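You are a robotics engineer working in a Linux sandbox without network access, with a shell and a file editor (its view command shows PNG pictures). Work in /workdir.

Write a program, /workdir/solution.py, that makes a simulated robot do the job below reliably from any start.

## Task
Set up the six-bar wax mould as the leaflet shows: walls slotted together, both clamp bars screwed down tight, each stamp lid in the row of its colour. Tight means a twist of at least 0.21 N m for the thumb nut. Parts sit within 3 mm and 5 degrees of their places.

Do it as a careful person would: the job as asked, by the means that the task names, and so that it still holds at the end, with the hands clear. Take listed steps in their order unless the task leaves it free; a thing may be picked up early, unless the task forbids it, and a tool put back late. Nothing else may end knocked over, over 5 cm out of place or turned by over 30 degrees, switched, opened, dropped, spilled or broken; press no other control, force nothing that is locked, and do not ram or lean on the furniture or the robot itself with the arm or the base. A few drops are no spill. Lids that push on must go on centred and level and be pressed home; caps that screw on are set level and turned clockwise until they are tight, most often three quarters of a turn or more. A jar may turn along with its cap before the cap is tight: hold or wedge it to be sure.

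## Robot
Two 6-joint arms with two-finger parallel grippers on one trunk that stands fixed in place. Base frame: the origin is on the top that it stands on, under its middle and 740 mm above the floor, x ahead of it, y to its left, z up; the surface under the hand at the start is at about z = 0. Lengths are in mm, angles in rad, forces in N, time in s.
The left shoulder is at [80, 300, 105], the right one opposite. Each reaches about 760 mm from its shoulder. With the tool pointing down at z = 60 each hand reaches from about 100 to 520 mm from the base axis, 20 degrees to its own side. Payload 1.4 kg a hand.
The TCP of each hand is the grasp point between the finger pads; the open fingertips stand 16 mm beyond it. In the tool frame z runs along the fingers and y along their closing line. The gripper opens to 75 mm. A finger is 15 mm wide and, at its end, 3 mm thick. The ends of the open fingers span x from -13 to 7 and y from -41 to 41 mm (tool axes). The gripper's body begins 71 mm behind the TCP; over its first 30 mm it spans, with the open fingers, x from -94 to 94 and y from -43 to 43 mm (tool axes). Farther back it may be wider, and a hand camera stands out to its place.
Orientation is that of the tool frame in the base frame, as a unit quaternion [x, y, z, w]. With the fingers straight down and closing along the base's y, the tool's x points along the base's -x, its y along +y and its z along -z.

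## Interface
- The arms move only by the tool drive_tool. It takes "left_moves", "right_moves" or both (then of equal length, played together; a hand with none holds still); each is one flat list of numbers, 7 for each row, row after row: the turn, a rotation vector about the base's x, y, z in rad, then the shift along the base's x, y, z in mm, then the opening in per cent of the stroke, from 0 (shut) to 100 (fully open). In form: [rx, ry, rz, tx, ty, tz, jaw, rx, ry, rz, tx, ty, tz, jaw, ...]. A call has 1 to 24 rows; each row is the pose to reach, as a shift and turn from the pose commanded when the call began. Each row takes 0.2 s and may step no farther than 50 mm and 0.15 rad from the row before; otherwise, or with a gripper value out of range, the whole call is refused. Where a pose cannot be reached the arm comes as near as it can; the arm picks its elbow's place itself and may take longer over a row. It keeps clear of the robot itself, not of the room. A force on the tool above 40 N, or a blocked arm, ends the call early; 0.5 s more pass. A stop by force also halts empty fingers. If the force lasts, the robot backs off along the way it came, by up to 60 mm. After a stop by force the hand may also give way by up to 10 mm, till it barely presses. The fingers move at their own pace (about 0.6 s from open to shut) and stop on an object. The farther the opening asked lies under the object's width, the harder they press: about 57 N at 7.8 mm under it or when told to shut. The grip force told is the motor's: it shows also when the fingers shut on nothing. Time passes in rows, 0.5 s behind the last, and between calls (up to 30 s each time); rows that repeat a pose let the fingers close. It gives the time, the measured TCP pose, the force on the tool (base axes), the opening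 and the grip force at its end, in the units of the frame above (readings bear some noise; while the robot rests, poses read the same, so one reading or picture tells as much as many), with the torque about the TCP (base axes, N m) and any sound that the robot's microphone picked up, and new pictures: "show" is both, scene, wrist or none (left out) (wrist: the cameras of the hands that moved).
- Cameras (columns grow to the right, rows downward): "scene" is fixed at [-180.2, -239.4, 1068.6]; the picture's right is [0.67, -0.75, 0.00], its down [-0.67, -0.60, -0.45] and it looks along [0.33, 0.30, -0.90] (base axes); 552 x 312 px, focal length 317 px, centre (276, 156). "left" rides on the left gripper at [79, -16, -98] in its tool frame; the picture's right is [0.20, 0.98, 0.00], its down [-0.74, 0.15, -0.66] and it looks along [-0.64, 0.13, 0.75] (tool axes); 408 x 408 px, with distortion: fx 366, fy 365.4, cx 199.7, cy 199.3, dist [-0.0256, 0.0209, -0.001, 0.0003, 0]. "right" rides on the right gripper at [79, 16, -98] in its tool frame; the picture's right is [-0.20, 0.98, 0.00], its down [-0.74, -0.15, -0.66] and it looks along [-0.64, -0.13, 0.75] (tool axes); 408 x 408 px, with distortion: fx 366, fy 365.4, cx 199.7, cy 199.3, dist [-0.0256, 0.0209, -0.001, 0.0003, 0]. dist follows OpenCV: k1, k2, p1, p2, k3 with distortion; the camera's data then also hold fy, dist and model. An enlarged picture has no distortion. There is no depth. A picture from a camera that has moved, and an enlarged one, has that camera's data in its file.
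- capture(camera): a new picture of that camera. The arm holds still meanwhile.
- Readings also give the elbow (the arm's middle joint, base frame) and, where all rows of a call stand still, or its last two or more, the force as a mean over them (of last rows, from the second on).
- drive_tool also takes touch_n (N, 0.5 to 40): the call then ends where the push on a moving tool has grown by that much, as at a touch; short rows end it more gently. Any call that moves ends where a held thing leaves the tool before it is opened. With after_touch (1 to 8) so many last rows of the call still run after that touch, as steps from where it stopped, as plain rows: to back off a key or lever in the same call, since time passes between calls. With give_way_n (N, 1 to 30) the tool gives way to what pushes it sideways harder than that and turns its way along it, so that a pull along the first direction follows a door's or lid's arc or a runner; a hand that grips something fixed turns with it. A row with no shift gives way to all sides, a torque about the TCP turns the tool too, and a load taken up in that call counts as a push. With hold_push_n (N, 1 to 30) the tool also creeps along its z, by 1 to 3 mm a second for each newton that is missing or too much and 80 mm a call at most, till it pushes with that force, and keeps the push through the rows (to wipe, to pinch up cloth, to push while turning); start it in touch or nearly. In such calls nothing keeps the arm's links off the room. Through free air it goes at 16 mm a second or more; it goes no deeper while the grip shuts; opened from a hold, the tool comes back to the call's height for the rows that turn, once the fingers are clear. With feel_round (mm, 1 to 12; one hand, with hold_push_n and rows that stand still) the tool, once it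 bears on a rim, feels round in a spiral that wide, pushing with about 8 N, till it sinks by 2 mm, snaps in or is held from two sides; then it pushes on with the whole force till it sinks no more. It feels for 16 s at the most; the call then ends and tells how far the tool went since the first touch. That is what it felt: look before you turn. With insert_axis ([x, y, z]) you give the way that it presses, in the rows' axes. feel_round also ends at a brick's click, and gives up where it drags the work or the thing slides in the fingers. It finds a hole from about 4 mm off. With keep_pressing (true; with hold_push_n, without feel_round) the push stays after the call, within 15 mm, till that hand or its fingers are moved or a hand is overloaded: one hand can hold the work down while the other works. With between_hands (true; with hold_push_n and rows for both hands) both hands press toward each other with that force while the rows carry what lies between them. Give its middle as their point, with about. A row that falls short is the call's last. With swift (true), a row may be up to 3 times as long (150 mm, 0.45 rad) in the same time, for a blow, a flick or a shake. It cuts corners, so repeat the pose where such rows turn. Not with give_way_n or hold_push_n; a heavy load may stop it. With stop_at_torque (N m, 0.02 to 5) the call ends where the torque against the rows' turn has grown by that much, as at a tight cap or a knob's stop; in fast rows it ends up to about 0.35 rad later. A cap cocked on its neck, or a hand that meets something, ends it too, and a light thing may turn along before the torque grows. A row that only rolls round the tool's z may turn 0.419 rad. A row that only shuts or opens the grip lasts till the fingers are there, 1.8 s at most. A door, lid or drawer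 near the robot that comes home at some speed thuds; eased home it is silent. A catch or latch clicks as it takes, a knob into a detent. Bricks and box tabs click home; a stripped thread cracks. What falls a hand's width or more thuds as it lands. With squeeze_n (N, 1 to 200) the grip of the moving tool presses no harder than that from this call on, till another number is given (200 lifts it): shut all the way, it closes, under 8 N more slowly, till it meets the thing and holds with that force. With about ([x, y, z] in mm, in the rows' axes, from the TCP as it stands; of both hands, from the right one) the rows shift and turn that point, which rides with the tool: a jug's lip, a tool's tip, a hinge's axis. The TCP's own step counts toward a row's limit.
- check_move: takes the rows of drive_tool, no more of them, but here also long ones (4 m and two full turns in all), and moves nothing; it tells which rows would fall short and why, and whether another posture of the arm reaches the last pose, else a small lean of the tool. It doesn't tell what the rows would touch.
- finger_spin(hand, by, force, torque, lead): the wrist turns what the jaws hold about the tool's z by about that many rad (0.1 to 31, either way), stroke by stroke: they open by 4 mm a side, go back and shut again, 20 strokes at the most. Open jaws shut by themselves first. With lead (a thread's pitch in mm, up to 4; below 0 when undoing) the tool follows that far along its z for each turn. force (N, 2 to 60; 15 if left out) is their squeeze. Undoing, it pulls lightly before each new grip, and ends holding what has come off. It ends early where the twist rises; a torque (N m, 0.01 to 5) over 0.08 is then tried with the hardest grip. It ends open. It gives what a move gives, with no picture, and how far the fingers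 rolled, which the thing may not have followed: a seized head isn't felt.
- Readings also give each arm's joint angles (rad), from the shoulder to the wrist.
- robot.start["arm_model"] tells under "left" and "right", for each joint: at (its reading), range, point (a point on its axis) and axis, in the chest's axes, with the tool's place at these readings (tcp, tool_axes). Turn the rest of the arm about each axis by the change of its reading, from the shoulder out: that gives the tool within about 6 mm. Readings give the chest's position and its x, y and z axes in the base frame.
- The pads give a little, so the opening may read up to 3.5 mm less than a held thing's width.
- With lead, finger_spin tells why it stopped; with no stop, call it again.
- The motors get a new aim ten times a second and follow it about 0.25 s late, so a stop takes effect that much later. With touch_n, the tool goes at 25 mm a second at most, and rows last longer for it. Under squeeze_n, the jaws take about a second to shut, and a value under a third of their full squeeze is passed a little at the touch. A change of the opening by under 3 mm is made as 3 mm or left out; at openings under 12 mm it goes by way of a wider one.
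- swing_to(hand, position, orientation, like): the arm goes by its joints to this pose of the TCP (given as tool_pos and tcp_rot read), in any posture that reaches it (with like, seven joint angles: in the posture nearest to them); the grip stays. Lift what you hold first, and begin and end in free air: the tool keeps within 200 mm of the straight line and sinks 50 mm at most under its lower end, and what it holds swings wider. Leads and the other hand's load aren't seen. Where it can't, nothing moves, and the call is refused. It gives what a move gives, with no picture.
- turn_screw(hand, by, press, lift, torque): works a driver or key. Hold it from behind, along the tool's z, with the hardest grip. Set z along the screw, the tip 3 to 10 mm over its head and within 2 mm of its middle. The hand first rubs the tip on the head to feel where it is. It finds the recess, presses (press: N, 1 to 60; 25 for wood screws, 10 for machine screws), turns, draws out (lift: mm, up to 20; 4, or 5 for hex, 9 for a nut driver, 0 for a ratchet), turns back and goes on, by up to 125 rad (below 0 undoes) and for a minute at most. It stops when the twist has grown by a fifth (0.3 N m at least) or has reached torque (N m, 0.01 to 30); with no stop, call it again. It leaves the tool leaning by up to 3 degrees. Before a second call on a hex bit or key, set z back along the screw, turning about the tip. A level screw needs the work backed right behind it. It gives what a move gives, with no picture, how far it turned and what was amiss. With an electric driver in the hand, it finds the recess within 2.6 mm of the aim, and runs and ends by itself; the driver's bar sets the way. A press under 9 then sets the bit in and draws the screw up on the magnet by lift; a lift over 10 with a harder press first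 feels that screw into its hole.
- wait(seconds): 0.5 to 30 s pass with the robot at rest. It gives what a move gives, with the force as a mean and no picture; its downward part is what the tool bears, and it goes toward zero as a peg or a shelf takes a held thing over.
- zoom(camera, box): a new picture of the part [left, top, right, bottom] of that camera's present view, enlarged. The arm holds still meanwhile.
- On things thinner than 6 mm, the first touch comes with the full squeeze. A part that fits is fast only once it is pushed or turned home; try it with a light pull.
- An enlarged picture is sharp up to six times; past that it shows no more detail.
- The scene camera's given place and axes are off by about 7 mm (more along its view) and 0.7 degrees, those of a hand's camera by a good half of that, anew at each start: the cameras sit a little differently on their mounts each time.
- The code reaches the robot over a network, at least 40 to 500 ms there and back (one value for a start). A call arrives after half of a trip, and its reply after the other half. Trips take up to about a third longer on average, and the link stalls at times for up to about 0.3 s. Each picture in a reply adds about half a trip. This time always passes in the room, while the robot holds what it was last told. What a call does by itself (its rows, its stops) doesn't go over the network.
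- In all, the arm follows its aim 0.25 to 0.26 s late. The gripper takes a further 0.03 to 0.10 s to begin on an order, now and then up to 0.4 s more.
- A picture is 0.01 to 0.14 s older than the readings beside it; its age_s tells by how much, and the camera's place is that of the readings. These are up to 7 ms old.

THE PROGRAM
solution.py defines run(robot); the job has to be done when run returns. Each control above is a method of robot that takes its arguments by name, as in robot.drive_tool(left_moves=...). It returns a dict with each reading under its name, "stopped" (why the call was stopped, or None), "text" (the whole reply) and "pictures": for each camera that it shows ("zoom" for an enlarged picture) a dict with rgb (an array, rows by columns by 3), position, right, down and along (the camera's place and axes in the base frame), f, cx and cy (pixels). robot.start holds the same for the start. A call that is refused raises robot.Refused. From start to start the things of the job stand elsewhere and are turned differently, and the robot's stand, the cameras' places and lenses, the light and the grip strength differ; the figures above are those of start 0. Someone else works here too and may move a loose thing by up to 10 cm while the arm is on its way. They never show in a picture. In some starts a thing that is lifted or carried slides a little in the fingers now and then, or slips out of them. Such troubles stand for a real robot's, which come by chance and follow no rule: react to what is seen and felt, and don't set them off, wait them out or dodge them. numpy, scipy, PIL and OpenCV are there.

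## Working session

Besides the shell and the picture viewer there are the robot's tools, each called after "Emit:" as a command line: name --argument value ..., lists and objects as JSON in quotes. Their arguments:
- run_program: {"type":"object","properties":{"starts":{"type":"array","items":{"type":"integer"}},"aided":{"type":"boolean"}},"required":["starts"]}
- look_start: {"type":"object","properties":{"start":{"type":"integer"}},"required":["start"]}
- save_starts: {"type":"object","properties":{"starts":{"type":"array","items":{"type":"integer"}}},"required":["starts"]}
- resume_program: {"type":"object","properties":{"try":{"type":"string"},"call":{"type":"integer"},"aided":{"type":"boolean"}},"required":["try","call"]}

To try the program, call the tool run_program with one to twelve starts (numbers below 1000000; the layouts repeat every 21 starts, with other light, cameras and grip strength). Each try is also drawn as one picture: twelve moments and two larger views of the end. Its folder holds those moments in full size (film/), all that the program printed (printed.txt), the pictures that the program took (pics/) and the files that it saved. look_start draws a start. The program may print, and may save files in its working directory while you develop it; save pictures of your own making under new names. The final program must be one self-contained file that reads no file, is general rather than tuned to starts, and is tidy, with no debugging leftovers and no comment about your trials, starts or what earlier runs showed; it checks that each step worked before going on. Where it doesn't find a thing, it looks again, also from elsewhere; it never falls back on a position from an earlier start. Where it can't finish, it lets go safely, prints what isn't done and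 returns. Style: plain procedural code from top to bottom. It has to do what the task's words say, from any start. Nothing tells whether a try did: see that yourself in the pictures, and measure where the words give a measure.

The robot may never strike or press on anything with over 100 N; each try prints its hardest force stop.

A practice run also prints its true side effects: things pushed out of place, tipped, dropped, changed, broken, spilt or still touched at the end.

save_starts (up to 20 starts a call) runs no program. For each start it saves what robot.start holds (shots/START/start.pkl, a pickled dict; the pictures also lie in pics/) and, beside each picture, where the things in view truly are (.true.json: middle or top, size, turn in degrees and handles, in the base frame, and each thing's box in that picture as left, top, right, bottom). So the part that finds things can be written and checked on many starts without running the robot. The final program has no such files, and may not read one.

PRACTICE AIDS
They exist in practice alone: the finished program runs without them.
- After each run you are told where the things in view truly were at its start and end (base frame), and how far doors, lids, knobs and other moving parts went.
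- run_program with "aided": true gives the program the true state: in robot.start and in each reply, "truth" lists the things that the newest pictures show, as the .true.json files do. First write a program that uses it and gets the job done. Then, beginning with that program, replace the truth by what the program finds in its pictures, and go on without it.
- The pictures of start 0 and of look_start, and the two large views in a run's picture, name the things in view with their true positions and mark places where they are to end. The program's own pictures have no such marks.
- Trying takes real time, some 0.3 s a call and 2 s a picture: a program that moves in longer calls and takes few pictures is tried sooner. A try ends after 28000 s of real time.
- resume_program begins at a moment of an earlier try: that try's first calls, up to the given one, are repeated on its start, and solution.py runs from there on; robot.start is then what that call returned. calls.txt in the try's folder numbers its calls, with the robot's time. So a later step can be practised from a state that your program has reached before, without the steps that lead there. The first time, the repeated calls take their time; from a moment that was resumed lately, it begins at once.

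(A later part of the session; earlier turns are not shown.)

```bash
cd /workdir; cat src/f_move.py src/g_sight.py src/h_spot.py
```

```text
# ---------------------------------------------------------------- moving an arm

STIFFNESS = np.array([65, 65, 70, 8, 8, 8]) * 1000.0


def new_arm(robot, hand):
    q = joints_read(hand, robot.start[hand + "_joint angles"])
    mount = inverse(tool_at(hand, q)) @ given_pose(robot.start["pictures"][hand])
    arm = {"hand": hand, "q": q, "aim": q, "jaw": 75.0, "opening": 75.0, "held": None, "grip": None, "mount": mount,
           "failed": []}
    set_error(arm, np.zeros(18))
    return arm


def set_error(arm, error):
    """How the arm differs from its readings: at its six joints, at its foot and at its tool."""
    arm["error"] = error
    arm["base"] = pose(foot(arm["hand"])) @ pose(error[6:9], error[9:12]) @ pose(-foot(arm["hand"]))
    arm["tip"] = pose(error[12:15], error[15:18])


def tool_of(arm, q=None):
    """Where the tool truly is at the joint readings q, or now."""
    return body_of(arm, arm["q"] if q is None else q)[1]


def solve(arm, T):
    """The joint readings that put the tool at T, and their margin to the arm's limits in about mm."""
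    q, spare = joints_for(arm["hand"], inverse(arm["base"]) @ T @ inverse(arm["tip"]))
    q = q - arm["error"][:6]
    stretch = UPPER_ARM + FOREARM - 2 * np.sqrt(UPPER_ARM * FOREARM) * np.cos((q[2] - CRANK) / 2)
    return q, min(min(spare, stretch) - 8, 300 * np.minimum(q - LOWEST, HIGHEST - q).min())


def play_of(arm, q):
    """How far the command must lead each joint before friction lets it move."""
    reach = np.linalg.norm((links(arm["hand"], q)[0][3] - foot(arm["hand"]))[:2])
    return np.array([4.0, 0.036 * reach, 7.0, 4.5, 5.8, 6.0]) / 1000


def note(job, reply):
    for arm in job["arms"]:
        arm["q"] = joints_read(arm["hand"], reply[arm["hand"] + "_joint angles"])
        arm["opening"] = reply[arm["hand"] + "_opening"]
    return reply


def stride(arm, a, b):
    """The size of the step between two sets of joint angles, in mm; a turn counts at the rate that rows allow."""
    step = gap(tool_at(arm["hand"], a), tool_at(arm["hand"], b))
    return max(np.linalg.norm(step[:3]), 330 * np.linalg.norm(step[3:]))


def rows_for(arm, aims):
    start = tool_at(arm["hand"], arm["aim"])
    steps = [gap(start, tool_at(arm["hand"], aim)) for aim in aims]
    return {arm["hand"] + "_moves": [float(number) for step in steps for number in (*step[3:], *step[:3], arm["jaw"] / 0.75)]}


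def send(job, arm, aims):
    """Sends joint aims as rows. False if they were stopped or fell short."""
    aims = [q for a, b in zip([arm["aim"], *aims], aims) for q in np.linspace(a, b, 2 + int(stride(arm, a, b) / 46))[1:]]
    for first in range(0, len(aims), 24):
        rows = aims[first:first + 24]
        reply = note(job, job["robot"].drive_tool(**rows_for(arm, rows), show="none"))
        if reply["stopped"] or any("out of reach" in key for key in reply):
            note_("SHORT", reply["stopped"], [(k, v) for k, v in reply.items() if "out of reach" in k], rows[-1], arm["q"])
            arm["aim"] = arm["q"]
            return False
        arm["aim"] = rows[-1]
    return True


def verdict(job, arm, tool):
    """What the robot says of taking the tool straight to this pose, with the fingers as they are."""
    return job["robot"].check_move(**rows_for(arm, [solve(arm, tool)[0]]))["text"]


def paced(arm, path, pace):
    """Rows along a path of joint angles, at most `pace` mm apart and slower toward its ends."""
    fine = np.vstack([np.linspace(a, b, 2 + int(np.abs(b - a).max() / 0.1))[:-1] for a, b in zip(path, path[1:])] + [path[-1]])
    along = np.cumsum([0] + [stride(arm, a, b) + 1e-6 for a, b in zip(fine, fine[1:])])
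    share = np.linspace(0, 1, 2 + int(1.3 * along[-1] / pace))[1:]
    share -= 0.3 * np.sin(2 * np.pi * share) / (2 * np.pi)
    return np.column_stack([np.interp(share * along[-1], along, column) for column in fine.T])


def led(arm, path, lead):
    """Aims for these joint angles, each joint led by its play in the way that it turns."""
    last, aims = arm["q"], []
    for q in path:
        play = play_of(arm, q)
        lead = np.clip(lead + 6 * (q - last), -play, play)
        aims.append(q + lead)
        last = q
    return np.array(aims)


def follow(job, arm, path, pace):
    """Moves through free air along joint angles. False if it didn't get through."""
    aims = led(arm, paced(arm, [arm["q"]] + list(path), pace), arm["aim"] - arm["q"])
    through = send(job, arm, [*aims, aims[-1]])
    if through:
        arm["aim"] = arm["q"] + aims[-1] - path[-1]
    return through


def bear(job, arm, steps, at=(0, 0, 0)):
    """Takes the held part through (pose, force) steps; the soft joints are bent so that its point `at` bears that force."""
    path, bends = [], []
    for T, force in steps:
        tool = T @ inverse(arm["grip"])
        path.append(solve(arm, tool)[0])
        wrench = np.concatenate([force, np.cross(carry(T, at) - tool[:3, 3], force)])
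        bends.append(wrench @ jacobian(arm["hand"], path[-1]) / STIFFNESS)
    return send(job, arm, led(arm, path, arm["aim"] - arm["q"]) + bends)


def between(steps, counts):
    """Even rows from one (pose, force) step to the next."""
    return [(nudge(A, gap(A, B) * share), np.add(f, np.subtract(g, f) * share))
            for (A, f), (B, g), count in zip(steps, steps[1:], counts) for share in np.arange(1, count + 1) / count]


def relax(job, arm):
    send(job, arm, [arm["q"]] * 2)


def glide(job, arm, T, pace=15):
    """Moves the tool in a straight line."""
    start = tool_of(arm)
    step = gap(start, T)
    return follow(job, arm, [solve(arm, nudge(start, step * share))[0] for share in (0.25, 0.5, 0.75, 1)], pace)


def trim(job, arm, T, allowed):
    """One small step toward T, by those joints that gain more than their stick and slip loses."""
    effect = jacobian(arm["hand"], arm["q"]) / np.asarray(allowed)[:, None]
    miss = gap(tool_of(arm), T) / allowed
    jolt = (effect ** 2).sum(0) * np.array([2.3, 3.8, 4.0, 3.0, 2.3, 2.7]) ** 2 / 1e6
    options = []
    for used in np.array(list(product((0.0, 1.0), repeat=6))[1:]):
        step = np.linalg.lstsq(effect * used, miss, rcond=None)[0] * used
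        options.append((((effect @ step - miss) ** 2).sum() + jolt @ used, step))
    step = min(options, key=lambda option: option[0])[1]
    play = play_of(arm, arm["q"])
    lead = np.where(step != 0, np.sign(step) * play, np.clip(arm["aim"] - arm["q"], -play / 2, play / 2))
    before = arm["q"]
    send(job, arm, [before + step + lead] * 2)
    arm["aim"] = np.where(np.abs(arm["q"] - before) > 0.003, arm["q"] + lead, arm["aim"])


def settle(job, arm, T, allowed, tries=5):
    """Trims till the tool is at T within what is allowed (three shifts, three turns)."""
    for _ in range(tries):
        miss = gap(tool_of(arm), T)
        if (np.abs(miss) < allowed).all():
            return True
        if np.linalg.norm(miss[:3]) > 12 or np.linalg.norm(miss[3:]) > 3 * DEG:
            glide(job, arm, T)
        else:
            trim(job, arm, T, allowed)
    return bool((np.abs(gap(tool_of(arm), T)) < allowed).all())


def within(side, height, tilt, yaw):
    return np.array([side, side, height, tilt * DEG, tilt * DEG, yaw * DEG])


def set_jaw(job, arm, opening):
    if arm["jaw"] != opening:
        arm["jaw"] = opening
        send(job, arm, [arm["aim"]] * 2)


def holds(arm, kind):
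    return abs(arm["opening"] - WIDTHS[kind] + 0.8) < 3.3


def dropped(arm):
    return arm["held"] is not None and not holds(arm, arm["held"]["kind"])


def load_of(arm):
    return None if arm["held"] is None else carry(arm["grip"], part_points(arm["held"]["kind"]))


def detours(start, goal):
    """Ways by the joints: the straight one, those that draw the arm in, then those by other postures."""
    for draws in sorted(product((0, 0.3, 0.6, 1), repeat=2), key=sum):
        yield [q + draw * (TUCKED - q) * [0, 1, 1, 1, 0.5, 0] for q, draw in zip((start, goal), draws)] + [goal]
    random = np.random.default_rng(0)
    for _ in range(60):
        posture = random.uniform((0, -0.5, 1.2, 0.4, -0.6, -1.9), (0, 0.4, 2.2, 1.4, 0.6, 1.9))
        posture[2] -= posture[1]
        yield [q + random.uniform(0.3, 1) * (posture - q) * [0, 1, 1, 1, 1, 1] for q in (start, goal)] + [goal]


def free_paths(job, arm, start, goal):
    """The ways between two postures that touch nothing: those with ample room, then the best of the others."""
    boxes, load, narrow = obstacles(job, arm), load_of(arm), []
    for path in detours(start, goal):
        rooms = np.array([room_at(arm, q, boxes, arm["opening"], load) for q in (start, *paced(arm, [start] + path, 35))])
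        index = np.arange(len(rooms))
        wanted = np.minimum(np.minimum(rooms[0] - 3 + 4 * index, rooms[-1] - 3 + 4 * index[::-1]), 30)
        if (rooms >= wanted).all():
            yield path
        elif (rooms >= min(rooms[0] - 3, rooms[-1] - 3, 6)).all():
            narrow.append(((wanted - rooms).max(), path))
    yield from (path for _, path in sorted(narrow, key=lambda option: option[0]))


def swing(job, arm, goal):
    """Goes to the joint angles `goal`; where a way proves barred, it turns back. False if there is none, or on a drop."""
    start, pace = arm["q"], 40 if arm["held"] is None else 28
    for path in islice(free_paths(job, arm, start, goal), 4):
        follow(job, arm, path, pace)
        if dropped(arm) or np.abs(arm["q"] - goal).max() < 0.1:
            return not dropped(arm)
        stations = np.vstack([start, paced(arm, [start] + path, 35)])
        follow(job, arm, stations[np.argmin(np.abs(stations - arm["q"]).sum(1))::-1], pace)
    note_("NOPATH", arm["hand"], arm["q"], goal)
    return False


def park(job, arm):
    if arm["held"] is None and np.abs(arm["q"] - parked(arm)).max() > 0.1:
        swing(job, arm, parked(arm))


def travel(job, arm, goal):
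    park(job, other_arm(job, arm))
    return swing(job, arm, goal)


# ---------------------------------------------------------------- looking, and learning the arms' errors

FINGERS = finger_outline()


def arm_scatter():
    """The covariance of an arm's errors. The readings put the fingertips right where the hand is straight ahead."""
    sigmas = np.diag([0.4 * DEG] * 3 + [2.4 * DEG] * 3 + [1.5, 1.5, 4] + [0.4 * DEG] * 3 + [1, 1.5, 2.5] + [0.6 * DEG] * 3)
    sigmas[6:9, 3:6] = -jacobian("left", np.array([0, 0.44, 1.35, 1.35, 0, 0]))[:3, 3:] @ sigmas[3:6, 3:6]
    return sigmas @ sigmas.T


ERROR_SCATTER = block_diag(np.diag([20, 20, 2 * DEG]) ** 2, arm_scatter(), arm_scatter())


def hang(view):
    """Puts the view's camera and hand where the arm's errors, as now known, say that they were."""
    view["tool"] = tool_of(view["arm"], view["q"])
    view["T"] = view["tool"] @ view["arm"]["mount"]
    view["blind"] = [(hand_screen(view["opening"]), view["tool"])]
    return view


def look(job, arm):
    note(job, job["robot"].wait(seconds=0.5))
    view = make_view(job["robot"].capture(camera=arm["hand"])["pictures"][arm["hand"]], None)
    view.update(arm=arm, q=arm["q"], opening=round(arm["opening"]))
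    return hang(view)


def find_mount(job, arm):
    """Places the camera on the hand by where it shows the open fingers."""
    picture = job["robot"].capture(camera=arm["hand"])["pictures"][arm["hand"]]
    found = fit([make_view(picture, arm["mount"])], FINGERS, np.eye(4), doubt(np.eye(4), arm["mount"], [4] * 3, [0.25] * 3))
    if found["met"] > 0.88:
        arm["mount"] = inverse(found["T"]) @ arm["mount"]
    return found["met"] > 0.88


def believe(job, errors, scatter):
    """Takes these as the plate's place (x, y, yaw) and the two arms' errors, and their covariance."""
    job["errors"], job["scatter"] = errors, (scatter + scatter.T) / 2
    job["plate"] = flat(*errors[:2], 0, errors[2])
    for arm, error in zip(job["arms"], errors[3:].reshape(2, -1)):
        set_error(arm, error)


def plate_seen(view, errors):
    """Where the plate would seem to be in this view, if the errors were these."""
    arm = dict(view["arm"])
    set_error(arm, errors[3:].reshape(2, -1)[HANDS.index(arm["hand"])])
    return view["tool"] @ inverse(tool_of(arm, view["q"])) @ flat(errors[0], errors[1], 0, errors[2])


def sight_mould(job, view, others=()):
    """Fits the mould in the view and takes one Kalman step. Returns where the mould seems to be, or None."""
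    errors, plate = job["errors"], job["plate"]
    scatter = job["scatter"] + ERROR_SCATTER / 100 ** 2
    effect = np.column_stack([gap(plate, plate_seen(view, errors + step)) / 1e-5 for step in np.eye(len(errors)) * 1e-5])
    stray = doubt(plate, view["tool"], [1.0] * 3, [0.25] * 3)
    found = fit([view], job["mould"], plate, np.hstack([effect @ np.linalg.cholesky(scatter), stray]), others)
    if found["met"] < 0.7 or found["across"] < 0.45 or found["count"] < 100:
        return None
    gain = scatter @ effect.T @ np.linalg.inv(effect @ scatter @ effect.T + stray @ stray.T + 4 * found["cov"])
    believe(job, errors + gain @ gap(plate, found["T"]), scatter - gain @ effect @ scatter)
    seen = inverse(view["T"]) @ found["T"]
    return hang(view)["T"] @ seen


def viewpoints(job, arm, target, distances, across):
    """Free joint angles from which the camera shows the target: steep views, or slanting ones along the heading `across`."""
    slopes, bearings, options = (90, 75, 60, 45), np.arange(0, 360, 30) * DEG, []
    if across is not None:
        slopes, bearings = (42, 50, 58), across + np.array([0, -15, 15, -30, 30, 150, 165, 180, 195, 210]) * DEG
    for distance, slope, bearing, roll in product(distances, slopes, bearings, range(-120, 121, 30)):
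        if slope < 90 or roll == 0:
            camera = pose(target) @ attitude(bearing, (90 - slope) * DEG) @ pose(turn=(0, 0, (90 + roll) * DEG))
            camera = camera @ pose((0, 0, -distance), (-0.15, 0, 0))
            q, spare = solve(arm, camera @ inverse(arm["mount"]))
            if spare > 0 and q[0] * SIDE[arm["hand"]] > -1.6:
                cost = abs(slope - slopes[0]) / 25 + abs(distance - distances[0]) / 50 + 0.3 * np.abs(q - arm["q"]).sum()
                options.append((cost, q))
    boxes = obstacles(job, arm)
    for _, q in sorted(options, key=lambda option: option[0]):
        if room_at(arm, q, boxes) > 35:
            yield q


def view_of(job, arm, target, distances=(380, 330, 280, 470), across=None):
    """Goes to where the camera shows the target, and looks. None if there is no such place."""
    for q in islice(viewpoints(job, arm, target, distances, across), 3):
        if travel(job, arm, q):
            set_jaw(job, arm, 75)
            return look(job, arm)
    return None


# ---------------------------------------------------------------- finding things by colour and outline

TABLE_HUE = np.array([-0.08, -0.29])
HUES = [("table", *TABLE_HUE), ("grey", 0.12, -0.09), ("blue", -0.3, 0.39), ("blue", -0.08, 0.2), ("green", -0.43, -0.54),
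        ("green", -0.29, -0.43), ("wood", 0.42, -0.58), ("red", 0.87, -0.49), ("red", 0.62, -0.35), ("orange", 0.78, -0.8),
        ("orange", 0.8, -1.2), ("brass", 0.36, -1.0), ("brass", 0.12, -0.65)]
NAMES = np.array([name for name, _, _ in HUES] + ["dark", "light"])
LOOKS = {"plate": [("dark", "light")], "leaflet": [("light",)], "long wall": [("light",)], "short wall": [("red", "orange")],
         "bar": [("dark",)], "nut": [("brass", "wood", "light", "orange")], "lid": [("blue",), ("green",), ("orange", "red")]}
STOCK = {"long wall": 3, "short wall": 4, "bar": 2, "nut": 2, "lid": 6}
SKIRT = block((-200, 200), (-60, 60), (-5, 6.5))


def colours_of(view):
    """The index in NAMES of each pixel's colour, with the table's green as the measure of the light."""
    if "colours" not in view:
        level = np.log(cv2.GaussianBlur(view["rgb"].astype(np.float32), (0, 0), 1.0) + 3)
        hue = level[..., ::2] - level[..., 1:2]
        table = (np.linalg.norm(hue - TABLE_HUE, axis=2) < 0.12) & (level[..., 1] > 3.4)
        bright = np.log(90)
        if table.mean() > 0.03:
            hue, bright = hue + TABLE_HUE - np.median(hue[table], axis=0), np.median(level[table][:, 1])
        index = np.argmin([(hue[..., 0] - red) ** 2 + (hue[..., 1] - blue) ** 2 for _, red, blue in HUES], axis=0)
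        plain = (NAMES[index] == "grey") | ((NAMES[index] == "table") & (level[..., 1] > max(bright + 0.45, np.log(200))))
        view["colours"] = np.where(plain, len(HUES) + (level[..., 1] > bright + 0.3), index).astype(np.uint8)
    return view["colours"]


def frame_points(half_x, half_y, z):
    """Points round an oblong, with nearly as many at its ends as along its sides."""
    sides = corners_of(np.linspace(-half_x, half_x, 14), (-half_y, half_y), (z,))
    return np.vstack([sides, corners_of((-half_x, half_x), np.linspace(-half_y, half_y, 8)[1:-1], (z,))])


def pattern(half_x, half_y, z, margin):
    """Points just inside a part's top face, and points just outside it."""
    return frame_points(half_x - margin, max(half_y - margin, 1), z), frame_points(half_x + margin, half_y + margin, z)


def disc(inside, outside, z):
    return [np.pad(circle(radius, count=20), ((0, 0), (0, 1)), constant_values=z) for radius in (inside, outside)]


LEANING = pose(turn=(0, 30 * DEG, 0))
CARD = LEANING @ pose((0, 0, 151.5), (0, -np.pi / 2, 0))
PATTERNS = {"plate": pattern(109.5, 164.7, 16, 9), "long wall": pattern(151, 4, 34, 5), "short wall": pattern(89, 4, 25, 5),
            "bar": pattern(147, 10, 12, 5), "lid": pattern(43.5, 30, 10, 4),
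            "nut": disc(10, 20, 15), "upturned nut": disc(10, 20, 10), "rolled nut": pattern(8, 13, 16, 5),
            "flat long wall": pattern(151, 17, 8, 5), "flat short wall": pattern(89, 14, 8, 6),
            "leaflet": [carry(CARD, np.vstack(side)) for side in zip(*(pattern(151.5, 206, 0, margin) for margin in (2, 5, 10)))]}


def paint(field, view, corners):
    """Blanks the picture of a convex body."""
    if (carry(inverse(view["T"]), corners)[:, 2] > 10).all():
        pixels = np.clip(project(view, corners), -3000, 3000).astype(np.int32)
        cv2.fillConvexPoly(field, cv2.convexHull(pixels), 0)


def field_of(view, colours, known=()):
    """1 where the view shows these colours, -1 where others, 0 where the hand or a known thing is."""
    field = np.where(np.isin(NAMES, colours)[colours_of(view)], 1, -1).astype(np.float32)
    if "open" not in view:
        grid = np.stack(np.meshgrid(*(np.arange(1.5, size, 4) for size in view["size"])), -1)
        rays = np.concatenate([(grid - view["centre"]) / view["f"], np.ones_like(grid[..., :1])], -1)
        shut = hidden(view["T"][:3, 3], carry(view["T"], 400 * rays.reshape(-1, 3)), view["blind"]).reshape(grid.shape[:2])
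        shut = cv2.resize(shut.astype(np.uint8), tuple(view["size"]), interpolation=cv2.INTER_NEAREST)
        view["open"] = 1 - cv2.dilate(shut, np.ones((5, 5)))
    for thing in known:
        for size in BOXES[thing["kind"]]:
            paint(field, view, carry(thing["T"], corners_of(*(np.add(side, (-2, 2)) for side in size))))
    return field * view["open"]


def match(view, field, points, places):
    """For each place (x, y, z, yaw): the mean of the field inside the pattern less that outside, halved."""
    score = 0
    cos, sin = np.cos(places[:, 3:]), np.sin(places[:, 3:])
    for sign, (x, y, z) in zip((0.5, -0.5), (part.T for part in points)):
        world = np.stack([cos * x - sin * y, sin * x + cos * y, z + 0 * cos], -1) + places[:, None, :3]
        pixels = np.clip(project(view, world), -10, 5000).astype(np.float32)
        score = score + sign * cv2.remap(field, pixels, None, cv2.INTER_LINEAR).mean(1)
    return score


def turned(points, angles):
    x, y = points.T
    return np.column_stack([x * np.cos(angles) - y * np.sin(angles), x * np.sin(angles) + y * np.cos(angles)])


def climb(score_of, places, stride):
    """Improves the best of these places by ever smaller random steps. Returns one place and its score."""
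    random = np.random.default_rng(1)
    for shrink in (1, 0.7, 0.5, 0.3, 0.2, 0.1):
        best = places[np.argsort(-score_of(places))[:40]]
        steps = random.standard_normal((600, 4)) * random.uniform(0, shrink, (600, 4)) * stride
        starts = np.repeat(best, 15, axis=0)
        steps[:, :2] = turned(steps[:, :2], starts[:, 3])
        places = np.vstack([best, starts + steps])
    score = score_of(places)
    return places[np.argmax(score)], score.max()


def candidates(view, kind, colours, known, level=0.0, least=0.3):
    """Places where the colours of the view suit this kind of part, best first."""
    random, points = np.random.default_rng(0), PATTERNS[kind]
    field, size = field_of(view, colours, known), np.abs(points[0]).max(0)
    for _ in range(6):
        seeds = np.argwhere(cv2.erode(field, np.ones((3, 3))) > 0)[:, ::-1]
        if len(seeds) < 30:
            return
        spots = on_level(view, seeds[random.integers(len(seeds), size=5000)], size[2] + level)
        yaws = random.uniform(-1, 1, 5000) * (0.3 if kind == "plate" else np.pi / 2)
        inside = turned(random.uniform(-1, 1, (5000, 2)) * size[:2], yaws)
        places = np.column_stack([spots[:, :2] + inside, np.full(5000, level), yaws])
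        place, score = climb(lambda tried: match(view, field, points, tried), places,
                             [size[0] / 2, size[1] / 3 + 3, 0, 8 / size[0]])
        if score < least:
            return
        T = flat(*place)
        yield T, score
        paint(field, view, carry(T, np.vstack([points[1], points[1] * [1, 1, 0]])))


def fit_part(views, kind, guess, shift=4.0, turn=3.0, others=()):
    """Fits a part that stands on the table or in the rack."""
    turn *= {"nut": 0, "upturned nut": 0, "rolled nut": 4}.get(kind, 1)
    doubts = doubt(guess, guess, [shift, shift, min(shift, 2.5)], [0.35, 0.35, turn])
    found = fit(views, MODELS[kind], guess, doubts, [(SKIRT, guess)] * (kind in WALLS) + list(others))
    found["loose"] = np.sqrt(np.linalg.eigvalsh(found["cov"][:2, :2]).max())
    return found
```

```bash
cd /workdir; cat src/i_survey.py src/j_plan.py
```

```text
# ---------------------------------------------------------------- taking stock of the bench

SURE = {"long wall": (0.8, 0.3), "short wall": (0.8, 0.45), "bar": (0.85, 0.5), "nut": (0.72, 0.72), "lid": (0.8, 0.5)}
SURE |= {"flat long wall": (0.8, 0.5), "flat short wall": (0.8, 0.5), "upturned nut": (0.72, 0.72), "rolled nut": (0.7, 0.6)}
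RACK_FLOOR, RACK_TOP = 4.0, 11.0


def furnish(job, leaflets):
    poses = [(kind, job["plate"]) for kind in ("plate", "rack", "room")] + [("leaflet", T @ LEANING) for T in leaflets]
    job["fixtures"] = [{"kind": kind, "T": T} for kind, T in poses]


def fixtures(job, *kinds):
    return [fixture for fixture in job["fixtures"] if fixture["kind"] in kinds]


def fence(job):
    """Stands in for the leaflet till that is found."""
    return [flat(job["plate"][0, 3] + 130, y) for y in (-400, 0, 400)]


def suppose(job, plate):
    """Starts afresh from this place of the plate."""
    believe(job, np.pad([*plate[:2, 3], yaw_of(plate)], (0, len(ERROR_SCATTER) - 3)), ERROR_SCATTER)
    furnish(job, fence(job))


def learn_arm(job, arm):
    """Looks at the plate from three sides. Returns the views that showed it."""
    views = (view_of(job, arm, carry(job["plate"], (x, y, 0))) for x, y in ((0, 0), (-30, 50), (20, -80)))
    return [view for view in views if view is not None and sight_mould(job, view) is not None]


def find_plate(job):
    """Looks over the bench till a view shows the plate. Returns close views of it."""
    for x, y in ((350, 130), (350, -100), (350, 330), (250, 0), (450, 100), (350, -330)):
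        arm = job["arms"][0 if y >= 0 else 1]
        suppose(job, flat(300, 0))
        view = view_of(job, arm, (x, y, 0), (520, 450, 380))
        for guess, _ in [] if view is None else list(candidates(view, "plate", LOOKS["plate"][0], []))[:2]:
            suppose(job, guess)
            views = [] if sight_mould(job, hang(view)) is None else learn_arm(job, arm)
            if len(views) >= 2:
                return views + learn_arm(job, other_arm(job, arm))
    return []


def shown(view, cells, margin):
    """Which cells of the bench the view shows well, with this much around them."""
    screens = [(block(*np.outer(half, (-1, 1))), T) for T, half in TRUNK]
    ray = view["T"][:3, 3] - cells
    seen = (np.linalg.norm(ray, axis=1) < 620) & (ray[:, 2] > 0.6 * np.linalg.norm(ray, axis=1))
    for step in oblong(margin, margin):
        seen &= in_sight(view, cells + [*step, 0], screens)
    return seen


def tour(job, views=(), near=None, margin=25):
    """Yields new views till these and `views` have shown all of the bench within reach; `near` comes first."""
    cells = carry(job["plate"], corners_of(np.arange(-470, 340, 40), np.arange(-680, 681, 40), (10,)))
    free = distances(cells, TRUNK + boxes_of(fixtures(job, "plate"))) > margin
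    cells = cells[free & (np.min([np.linalg.norm(cells - foot(hand), axis=1) for hand in HANDS], axis=0) < 740)]
    for view in views:
        cells = cells[~shown(view, cells, margin)]
    target = np.array([300.0, -1.0, 0.0]) if near is None else near
    while len(cells):
        apart = np.linalg.norm(cells[:, None] - cells, axis=2)
        worth = (apart < 130).sum(1) - np.linalg.norm(cells - (target if near is None else near), axis=1) / 12
        worth += 100 * ((cells[:, 1] >= 0) == (target[1] >= 0)) * (near is None)
        index = np.argmax(worth)
        target = cells[index]
        view = view_of(job, job["arms"][0 if target[1] >= 0 else 1], target)
        done = apart[index] < 60
        if view is not None:
            sight_mould(job, view)
            done |= shown(view, cells, margin)
            yield view
        cells = cells[~done]


def lacking(job):
    """The kinds and colours of which not all parts have a known place."""
    have = [(part_of(thing["kind"]), thing["colours"]) for thing in job["things"]]
    return [(kind, colours) for kind, count in STOCK.items() for colours in LOOKS[kind]
            if have.count((kind, colours)) < count // len(LOOKS[kind])]


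def forget(job, things):
    job["things"] = [thing for thing in job["things"] if not any(thing is other for other in things)]


def suits(view, thing, T, known=()):
    """How well the view's colours suit the thing at T."""
    field = field_of(view, thing["colours"], known)
    return match(view, field, PATTERNS[thing["kind"]], np.array([[*T[:3, 3], yaw_of(T)]]))[0]


def level_of(job, kind, T):
    """The height of what a part at T stands on: the bench, the rack or the floor of a slot in it."""
    if distances(T[None, :3, 3] * [1, 1, 0], boxes_of(fixtures(job, "rack")))[0] > 0:
        return 0.0
    return RACK_FLOOR if kind in WALLS else RACK_TOP


def sightings(job, view, kind, colours):
    """The parts of this kind that the view shows for sure, each with a measure of how well."""
    known, (least_met, least_suit) = job["things"] + fixtures(job, "plate", "leaflet"), SURE[kind]
    height = RACK_FLOOR / 2 if kind in WALLS else RACK_TOP / 2 if part_of(kind) in WALLS else 0.0
    for guess, _ in candidates(view, kind, colours, known, height, 0.85 * least_suit):
        for yaw in range(0, SYMMETRY[kind], 180):
            found = fit_part([view], kind, guess @ flat(0, 0, 0, yaw * DEG))
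            level = level_of(job, kind, found["T"])
            thing = {"kind": kind, "colours": colours, "T": levelled(found["T"], level), "level": level, "set": False}
            suit = suits(view, thing, found["T"], known)
            note_sighting(kind, found, suit)
            on_bench = abs((inverse(job["plate"]) @ found["T"])[1, 3]) < 620
            if on_bench and suit > least_suit and found["met"] > least_met - min(suit - least_suit, 0.18):
                yield found["met"] + suit - found["loose"] / 4, thing


def ends_agree(job, views, thing):
    """By how much all views suit a long wall better where it was seen than one notch farther along."""
    places = np.array([[*carry(thing["T"], (x, 0, 0)), yaw_of(thing["T"])] for x in (0, -90, 90)])
    fields = (field_of(view, thing["colours"], fixtures(job, "plate", "leaflet")) for view in views)
    suit = sum(np.maximum(match(view, field, PATTERNS[thing["kind"]], places), 0) for view, field in zip(views, fields))
    return suit[0] - suit[1:].max()


def take_stock(job, views, fallen=False):
    """Adds the lacking parts that the views show to the known ones. Returns these."""
    wanted = [(kind, colours) for part, colours in lacking(job) for kind in SURE
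              if kind == part or (fallen and part_of(kind) == part)]
    seen = [sighting for view in views for sought in wanted for sighting in sightings(job, hang(view), *sought)]
    ends = [ends_agree(job, views, thing) if part_of(thing["kind"]) == "long wall" else 0.5 for _, thing in seen]
    seen = [(merit + min(end, 0.5), thing) for (merit, thing), end in zip(seen, ends) if end > 0.03]
    count = len(job["things"])
    for _, thing in sorted(seen, key=lambda sighting: -sighting[0]):
        core = carry(thing["T"], part_points(thing["kind"]) * [0.8, 0.2, 0.5])
        if (part_of(thing["kind"]), thing["colours"]) in lacking(job):
            if distances(core, boxes_of(job["things"] + fixtures(job, "plate", "leaflet"))).min() > 6:
                job["things"].append(thing)
    return job["things"][count:]


def check_nut(job, arm, nut):
    """Looks closely from the side how a nut lies, and forgets it if it isn't there."""
    way = nut["T"][:3, 3] - foot(arm["hand"])
    view = view_of(job, arm, nut["T"][:3, 3], (170, 210, 260), np.arctan2(way[1], way[0]))
    if view is not None:
        fits = {kind: fit_part([view], kind, nut["T"], 5) for kind in ("nut", "upturned nut", nut["kind"])}
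        note_("way up", [(kind, round(found["met"], 2)) for kind, found in fits.items()])
        nut["kind"] = max(fits, key=lambda kind: fits[kind]["met"])
        if fits[nut["kind"]]["met"] < 0.65 or suits(view, nut, fits[nut["kind"]]["T"]) < 0.3:
            forget(job, [nut])


def search(job, near=None):
    """Looks over the bench, or only round the spot `near`, till no part is lacking."""
    views = tour(job, near=near, margin=40)
    if near is not None:
        arms = sorted(job["arms"], key=lambda arm: np.linalg.norm(tool_of(arm)[:3, 3] - near))
        views = islice(chain(filter(None, (view_of(job, arm, near, (330, 380, 280, 450)) for arm in arms)), views), 6)
    for view in views if lacking(job) else ():
        for thing in take_stock(job, [view], fallen=True):
            if part_of(thing["kind"]) == "nut":
                check_nut(job, view["arm"], thing)
            note_("found", thing["kind"], thing["T"][:3, 3], yaw_of(thing["T"]) / DEG)
        if not lacking(job):
            break


def find_leaflet(job, views):
    fields = [field_of(hang(view), LOOKS["leaflet"][0], fixtures(job, "plate")) for view in views]
    places = np.random.default_rng(0).uniform([110, -300, 0, -0.2], [300, 300, 0, 0.2], (1500, 4)) + [*job["plate"][:3, 3], 0]
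    place, score = climb(lambda tried: sum(match(view, field, PATTERNS["leaflet"], tried) for view, field in zip(views, fields)),
                         places, [15, 40, 0, 0.05])
    if score > 0.4:
        furnish(job, [flat(*place)])


def read_labels(job, views):
    """The colours of the lids that the labels ask for, row by row."""
    votes = np.zeros((len(ROWS), len(LOOKS["lid"])))
    for view, (row, y), (column, colours) in product(views, enumerate(ROWS), enumerate(LOOKS["lid"])):
        points = carry(job["plate"], frame_points(5, 30, PLATE_TOP) + [LABEL_X, y, 0])
        pixels = np.rint(project(view, points[in_sight(view, points, [])])).astype(int)
        votes[row, column] += np.isin(NAMES[colours_of(view)[pixels[:, 1], pixels[:, 0]]], colours).sum()
    return [LOOKS["lid"][column] for column in linear_sum_assignment(-votes)[1]]


def survey(job):
    """Finds the plate, the leaflet and the parts. False without the plate."""
    for arm in job["arms"]:
        if not find_mount(job, arm):
            park(job, arm)
            find_mount(job, arm)
    views = find_plate(job)
    if not views:
        return False
    views += list(tour(job, views))
    furnish(job, fence(job))
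    find_leaflet(job, views)
    take_stock(job, views)
    job["rows"] = read_labels(job, views)
    note_views(job, views)
    search(job)
    return True


# ---------------------------------------------------------------- choosing how to move a part

TIP_HEIGHTS = {"long wall": 12.0, "short wall": 12.0, "bar": 4.5, "nut": 5.5, "lid": 13.5,
               "flat long wall": 2.0, "flat short wall": 2.0, "upturned nut": 2.0, "rolled nut": 5.0}
GRIP_SPOTS = {"long wall": (0, 12, 25, 65, 80, 100), "short wall": (0, 22, 31.5, 40, 76), "bar": (0, 7, 14, 45, 80),
              "flat long wall": (20, 70, 90), "flat short wall": (31.5,), "rolled nut": (0,)}
PAD = np.array([-1.5, 0.0, 9.0])
BANKS = {"long wall": (15, 25, 33, 40, 46), "short wall": (15, 25, 33, 40, 46), "nut": (5, 10)}
GAPE, RELAY_COST = 12.0, 4.0


@cache
def grasps(kind):
    """Poses of the tool in the part's frame, each with a cost for leaning and for lying off the middle."""
    spots = sorted({sign * spot for spot in GRIP_SPOTS.get(kind, (0,)) for sign in (1, -1)})
    options = []
    for spot, heading, tilt in product(spots, range(0, SYMMETRY[kind], 15 if kind == "lid" else 180), range(-40, 46, 5)):
        tool = attitude(heading * DEG, tilt * DEG) @ pose(-PAD)
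        lowest = carry(tool, finger_points(0, FINGER_Z) * [1, 0, 1])[:, 2].min()
        options.append((pose((spot, 0, TIP_HEIGHTS[kind] - lowest)) @ tool, (tilt / 25) ** 2 + (spot / 50) ** 2))
    return options


def opening_for(kind, bank=0.0):
    return WIDTHS[kind] + GAPE + 15 * abs(np.sin(bank))


def tipped(kind, T, bank):
    """Where a part that stands at T gets to when pads that lean across it by `bank` close on it."""
    height = 3 + (opening_for(kind, bank) / 2 + 3) * abs(np.sin(bank))
    return T @ pose((0, 0, height), (bank, 0, 0)) @ pose((0, 0, -TIP_HEIGHTS[kind]))


def crowding(arm, q, robot, opening):
    """By how much the arm is nearer to the robot itself than is surely allowed."""
    return max(((40, 15, 15) - gaps_at(arm, q, robot, opening)).max(), 0)


def effort(arm, tool, around, opening, least, bold=False):
    """A cost for working with the tool at this pose; infinite where it can't be done.

    `around` holds the boxes of the things and those of the robot; a bold pose is left for the robot to judge.
    """
    q, spare = solve(arm, tool)
    spare = min(spare - least, solve(arm, raised(tool, 32))[1]) if spare > least else 0
    room = gaps_at(arm, q, around[0], opening)[:2].min() if spare > 0 else 0
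    if room < 1.5:
        return np.inf
    crowded = crowding(arm, q, around[1], opening)
    if crowded > 13 and (gaps_at(arm, q, around[1], opening) < ((1.5, -25, -25) if bold else 1.5)).any():
        return np.inf
    failures = sum(np.linalg.norm(gap(tool, other) * [1, 1, 1, 80, 80, 80]) < 22 for other in arm["failed"])
    return 20 / (spare + 10) + 6 / (min(room, 6) + 1) - 6 / 7 + crowded / 8 + 5 * failures


def efforts(job, thing, poses, opening, least, wanted=True, bold=False):
    """The effort for each arm, each grasp and each of the thing's poses."""
    options = grasps(thing["kind"])
    table = np.full((len(HANDS), len(options), len(poses)), np.inf)
    for arm, rows, asked in zip(job["arms"], table, np.broadcast_to(wanted, table.shape[:2])):
        around = clutter(job, arm, thing), robot_boxes(job, arm)
        for index in np.flatnonzero(asked):
            rows[index] = [effort(arm, T @ options[index][0], around, opening, least, bold) for T in poses]
    return {"poses": poses, "table": table, "least": table.min(2)}


def squeeze(job, arm, tool):
    """A cost for a pose that the robot only just allows so near to itself; infinite if it doesn't."""
    inward = min((place - tool[:3, 3] for place in (foot(arm["hand"]), 0 * UP)), key=lambda way: np.linalg.norm(way[:2]))
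    inward = inward * [1, 1, 0] / np.linalg.norm(inward[:2])
    cost = np.inf
    for margin, price in ((0, 6), (3, 3), (6, 0)):
        if "no clear posture" in verdict(job, arm, pose(margin * inward - UP) @ tool):
            break
        cost = price
    return cost


def strike_refused(job, kind, takes, worst):
    """Asks the robot about the grasps that crowd it, best first, till it has allowed a few; strikes out the others."""
    for arm, table in zip(job["arms"], takes["table"]):
        costs, allowed, robot = table + [[cost] for _, cost in grasps(kind)], 0, robot_boxes(job, arm)
        for index, twin in np.argwhere(np.isfinite(costs))[np.argsort(costs[np.isfinite(costs)])]:
            tool = takes["poses"][twin] @ grasps(kind)[index][0]
            crowded = crowding(arm, solve(arm, tool)[0], robot, opening_for(kind)) > 0
            hopeful = allowed < 16 and costs[index, twin] < worst
            extra = np.inf if crowded else 0
            if crowded and hopeful:
                park(job, other_arm(job, arm))
                set_jaw(job, arm, opening_for(kind))
                extra = squeeze(job, arm, tool)
            table[index, twin] += extra
            allowed += 1 / (1 + extra)
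    takes["least"] = takes["table"].min(2)


def taking(job, thing, worst):
    """The efforts of taking the thing; where that is hard, the hand may lean across a nut or a wall on the bench."""
    kind = thing["kind"]
    poses = twins(kind, thing["T"])
    if kind in WALLS and any(other["kind"] in FALLEN for other in job["things"]):
        poses += [raised(T, 6) for T in poses]
    takes = efforts(job, thing, poses, opening_for(kind) - 2, 3, bold=True)
    strike_refused(job, kind, takes, worst)
    for bank in np.array(BANKS.get(kind, ())) * DEG:
        if thing["level"] == 0 and (takes["least"].min() > 1.3 + bank / (15 * DEG) or np.isfinite(takes["table"]).sum() < 6):
            leans = [tipped(kind, T, side * bank) for T in poses for side in (1, -1)]
            leaning = efforts(job, thing, leans, opening_for(kind, bank) - 2, 3, bold=True)
            leaning["table"] += bank / (15 * DEG) + RELAY_COST * (kind == "nut")
            strike_refused(job, kind, leaning, worst)
            takes = {"poses": takes["poses"] + leans, "table": np.dstack([takes["table"], leaning["table"]]),
                     "least": np.minimum(takes["least"], leaning["least"])}
    return takes


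def putting(job, thing, goal):
    """The efforts of putting the thing into the mould; a nut needs room to be turned clockwise."""
    kind = thing["kind"]
    poses = twins(kind, job["plate"] @ goal)
    puts = efforts(job, thing, [raised(T, 5 * (kind == "bar")) for T in poses], WIDTHS[kind] + (10 if kind == "nut" else 4), 12)
    if kind == "nut":
        runs = np.cumprod([np.isfinite(np.roll(puts["table"], step, axis=2)) for step in range(1, 9)], axis=0).sum(0)
        puts["table"] += np.where(runs >= 3, 12 / np.maximum(runs, 1) - 1.5, np.inf)
    return dict(puts, poses=poses, least=puts["table"].min(2))


def righting(job, thing):
    """The efforts of setting a fallen nut down a quarter turn nearer to upright; a flat wall is handed over instead."""
    kind = thing["kind"]
    if part_of(kind) in WALLS:
        table = np.zeros((len(HANDS), len(grasps(kind)), 1))
        return {"poses": [thing["T"]], "table": table, "least": table[..., 0]}
    rolls = [pose(turn=(0, angle * DEG, 0)) for angle in ((-80,) if kind == "rolled nut" else (-80, 80))]
    rolls = [raised(roll, -carry(roll, part_points(kind))[:, 2].min()) for roll in rolls]
    spots = [spot for hand in HANDS for spot in islice(free_spots(job, dict(thing, kind="nut"), [hand]), 2)]
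    poses = [T @ roll for spot in spots for T in twins("nut", spot)[::2] for roll in rolls]
    steep = [abs(grasp[2, 0]) > 0.5 for grasp, _ in grasps(kind)]
    return efforts(job, thing, poses, opening_for(kind) - 2, 8, steep)


def best_move(job, thing, takes, puts):
    """The cheapest way to take the thing and put it down with one grasp."""
    totals = takes["least"] + puts["least"] + [cost for _, cost in grasps(thing["kind"])]
    hand, index = np.unravel_index(np.argmin(totals), totals.shape)
    start, end = (side["poses"][np.argmin(side["table"][hand, index])] for side in (takes, puts))
    twin = min(twins(thing["kind"], thing["T"]), key=lambda T: np.linalg.norm(gap(T, start)[3:]))
    return {"cost": totals.min(), "thing": thing, "arm": job["arms"][hand], "start": twin, "end": end, "relay": False,
            "grasp": inverse(twin) @ start @ grasps(thing["kind"])[index][0]}


def free_spots(job, thing, hands):
    """Poses on the bench with room round the thing, the handiest for these hands first."""
    kind = thing["kind"]
    others = [other for other in job["things"] + job["fixtures"] if other is not thing]
    boxes, points = TRUNK + boxes_of(others), part_points(kind) * [1, 1, 0]
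    corner = np.maximum(job["plate"][:2, 3] - (350, 560), (20, -np.inf))
    cells = corners_of(np.arange(0, 500, 20), np.arange(-600, 601, 20), (0,))
    strain = sum((np.linalg.norm(cells - foot(hand) * [1, 1, 0], axis=1) - 310) ** 2 for hand in hands)
    found = []
    for cell, yaw in product(cells[np.argsort(strain)], range(0, SYMMETRY[kind], 30)):
        T = flat(*cell, yaw * DEG)
        fresh = all(np.linalg.norm(gap(T, other) * [1, 1, 1, 200, 200, 200]) > 50 for other in found)
        if fresh and (carry(T, points)[:, :2] > corner).all() and distances(carry(T, points), boxes).min() > 22:
            found.append(T)
            yield T


def best_relay(job, thing, takes, puts):
    """The move to a free spot from which the thing is best put in, with the cost of both moves."""
    options = []
    hands = [HANDS[np.argmin(side["least"].min(1))] for side in (takes, puts)]
    for spot in islice(free_spots(job, thing, hands), 14):
        wanted = np.isfinite(takes["least"]) | np.isfinite(puts["least"])
        there = efforts(job, thing, twins(thing["kind"], spot), opening_for(thing["kind"]) - 2, 8, wanted)
        move = best_move(job, thing, takes, there)
        options.append(dict(move, cost=move["cost"] + best_move(job, thing, there, puts)["cost"] + RELAY_COST, relay=True))
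    return options


def next_move(job, things, goal):
    """The best move that brings one of these things into its place, or nearer to it. None if there is none."""
    puts = righting(job, things[0]) if things[0]["kind"] in FALLEN else putting(job, things[0], goal)
    takes, moves = [], []
    for thing in sorted(things, key=lambda thing: -distances(thing["T"][None, :3, 3], TRUNK)[0]):
        takes.append(taking(job, thing, min([move["cost"] for move in moves], default=np.inf)))
        moves.append(best_move(job, thing, takes[-1], puts))
    easiest = np.argmin([take["least"].min() for take in takes])
    if min(move["cost"] for move in moves) > takes[easiest]["least"].min() + RELAY_COST + 1.5:
        moves += best_relay(job, moves[easiest]["thing"], takes[easiest], puts)
    best = min(moves, key=lambda move: move["cost"])
    return best if np.isfinite(best["cost"]) else None
```

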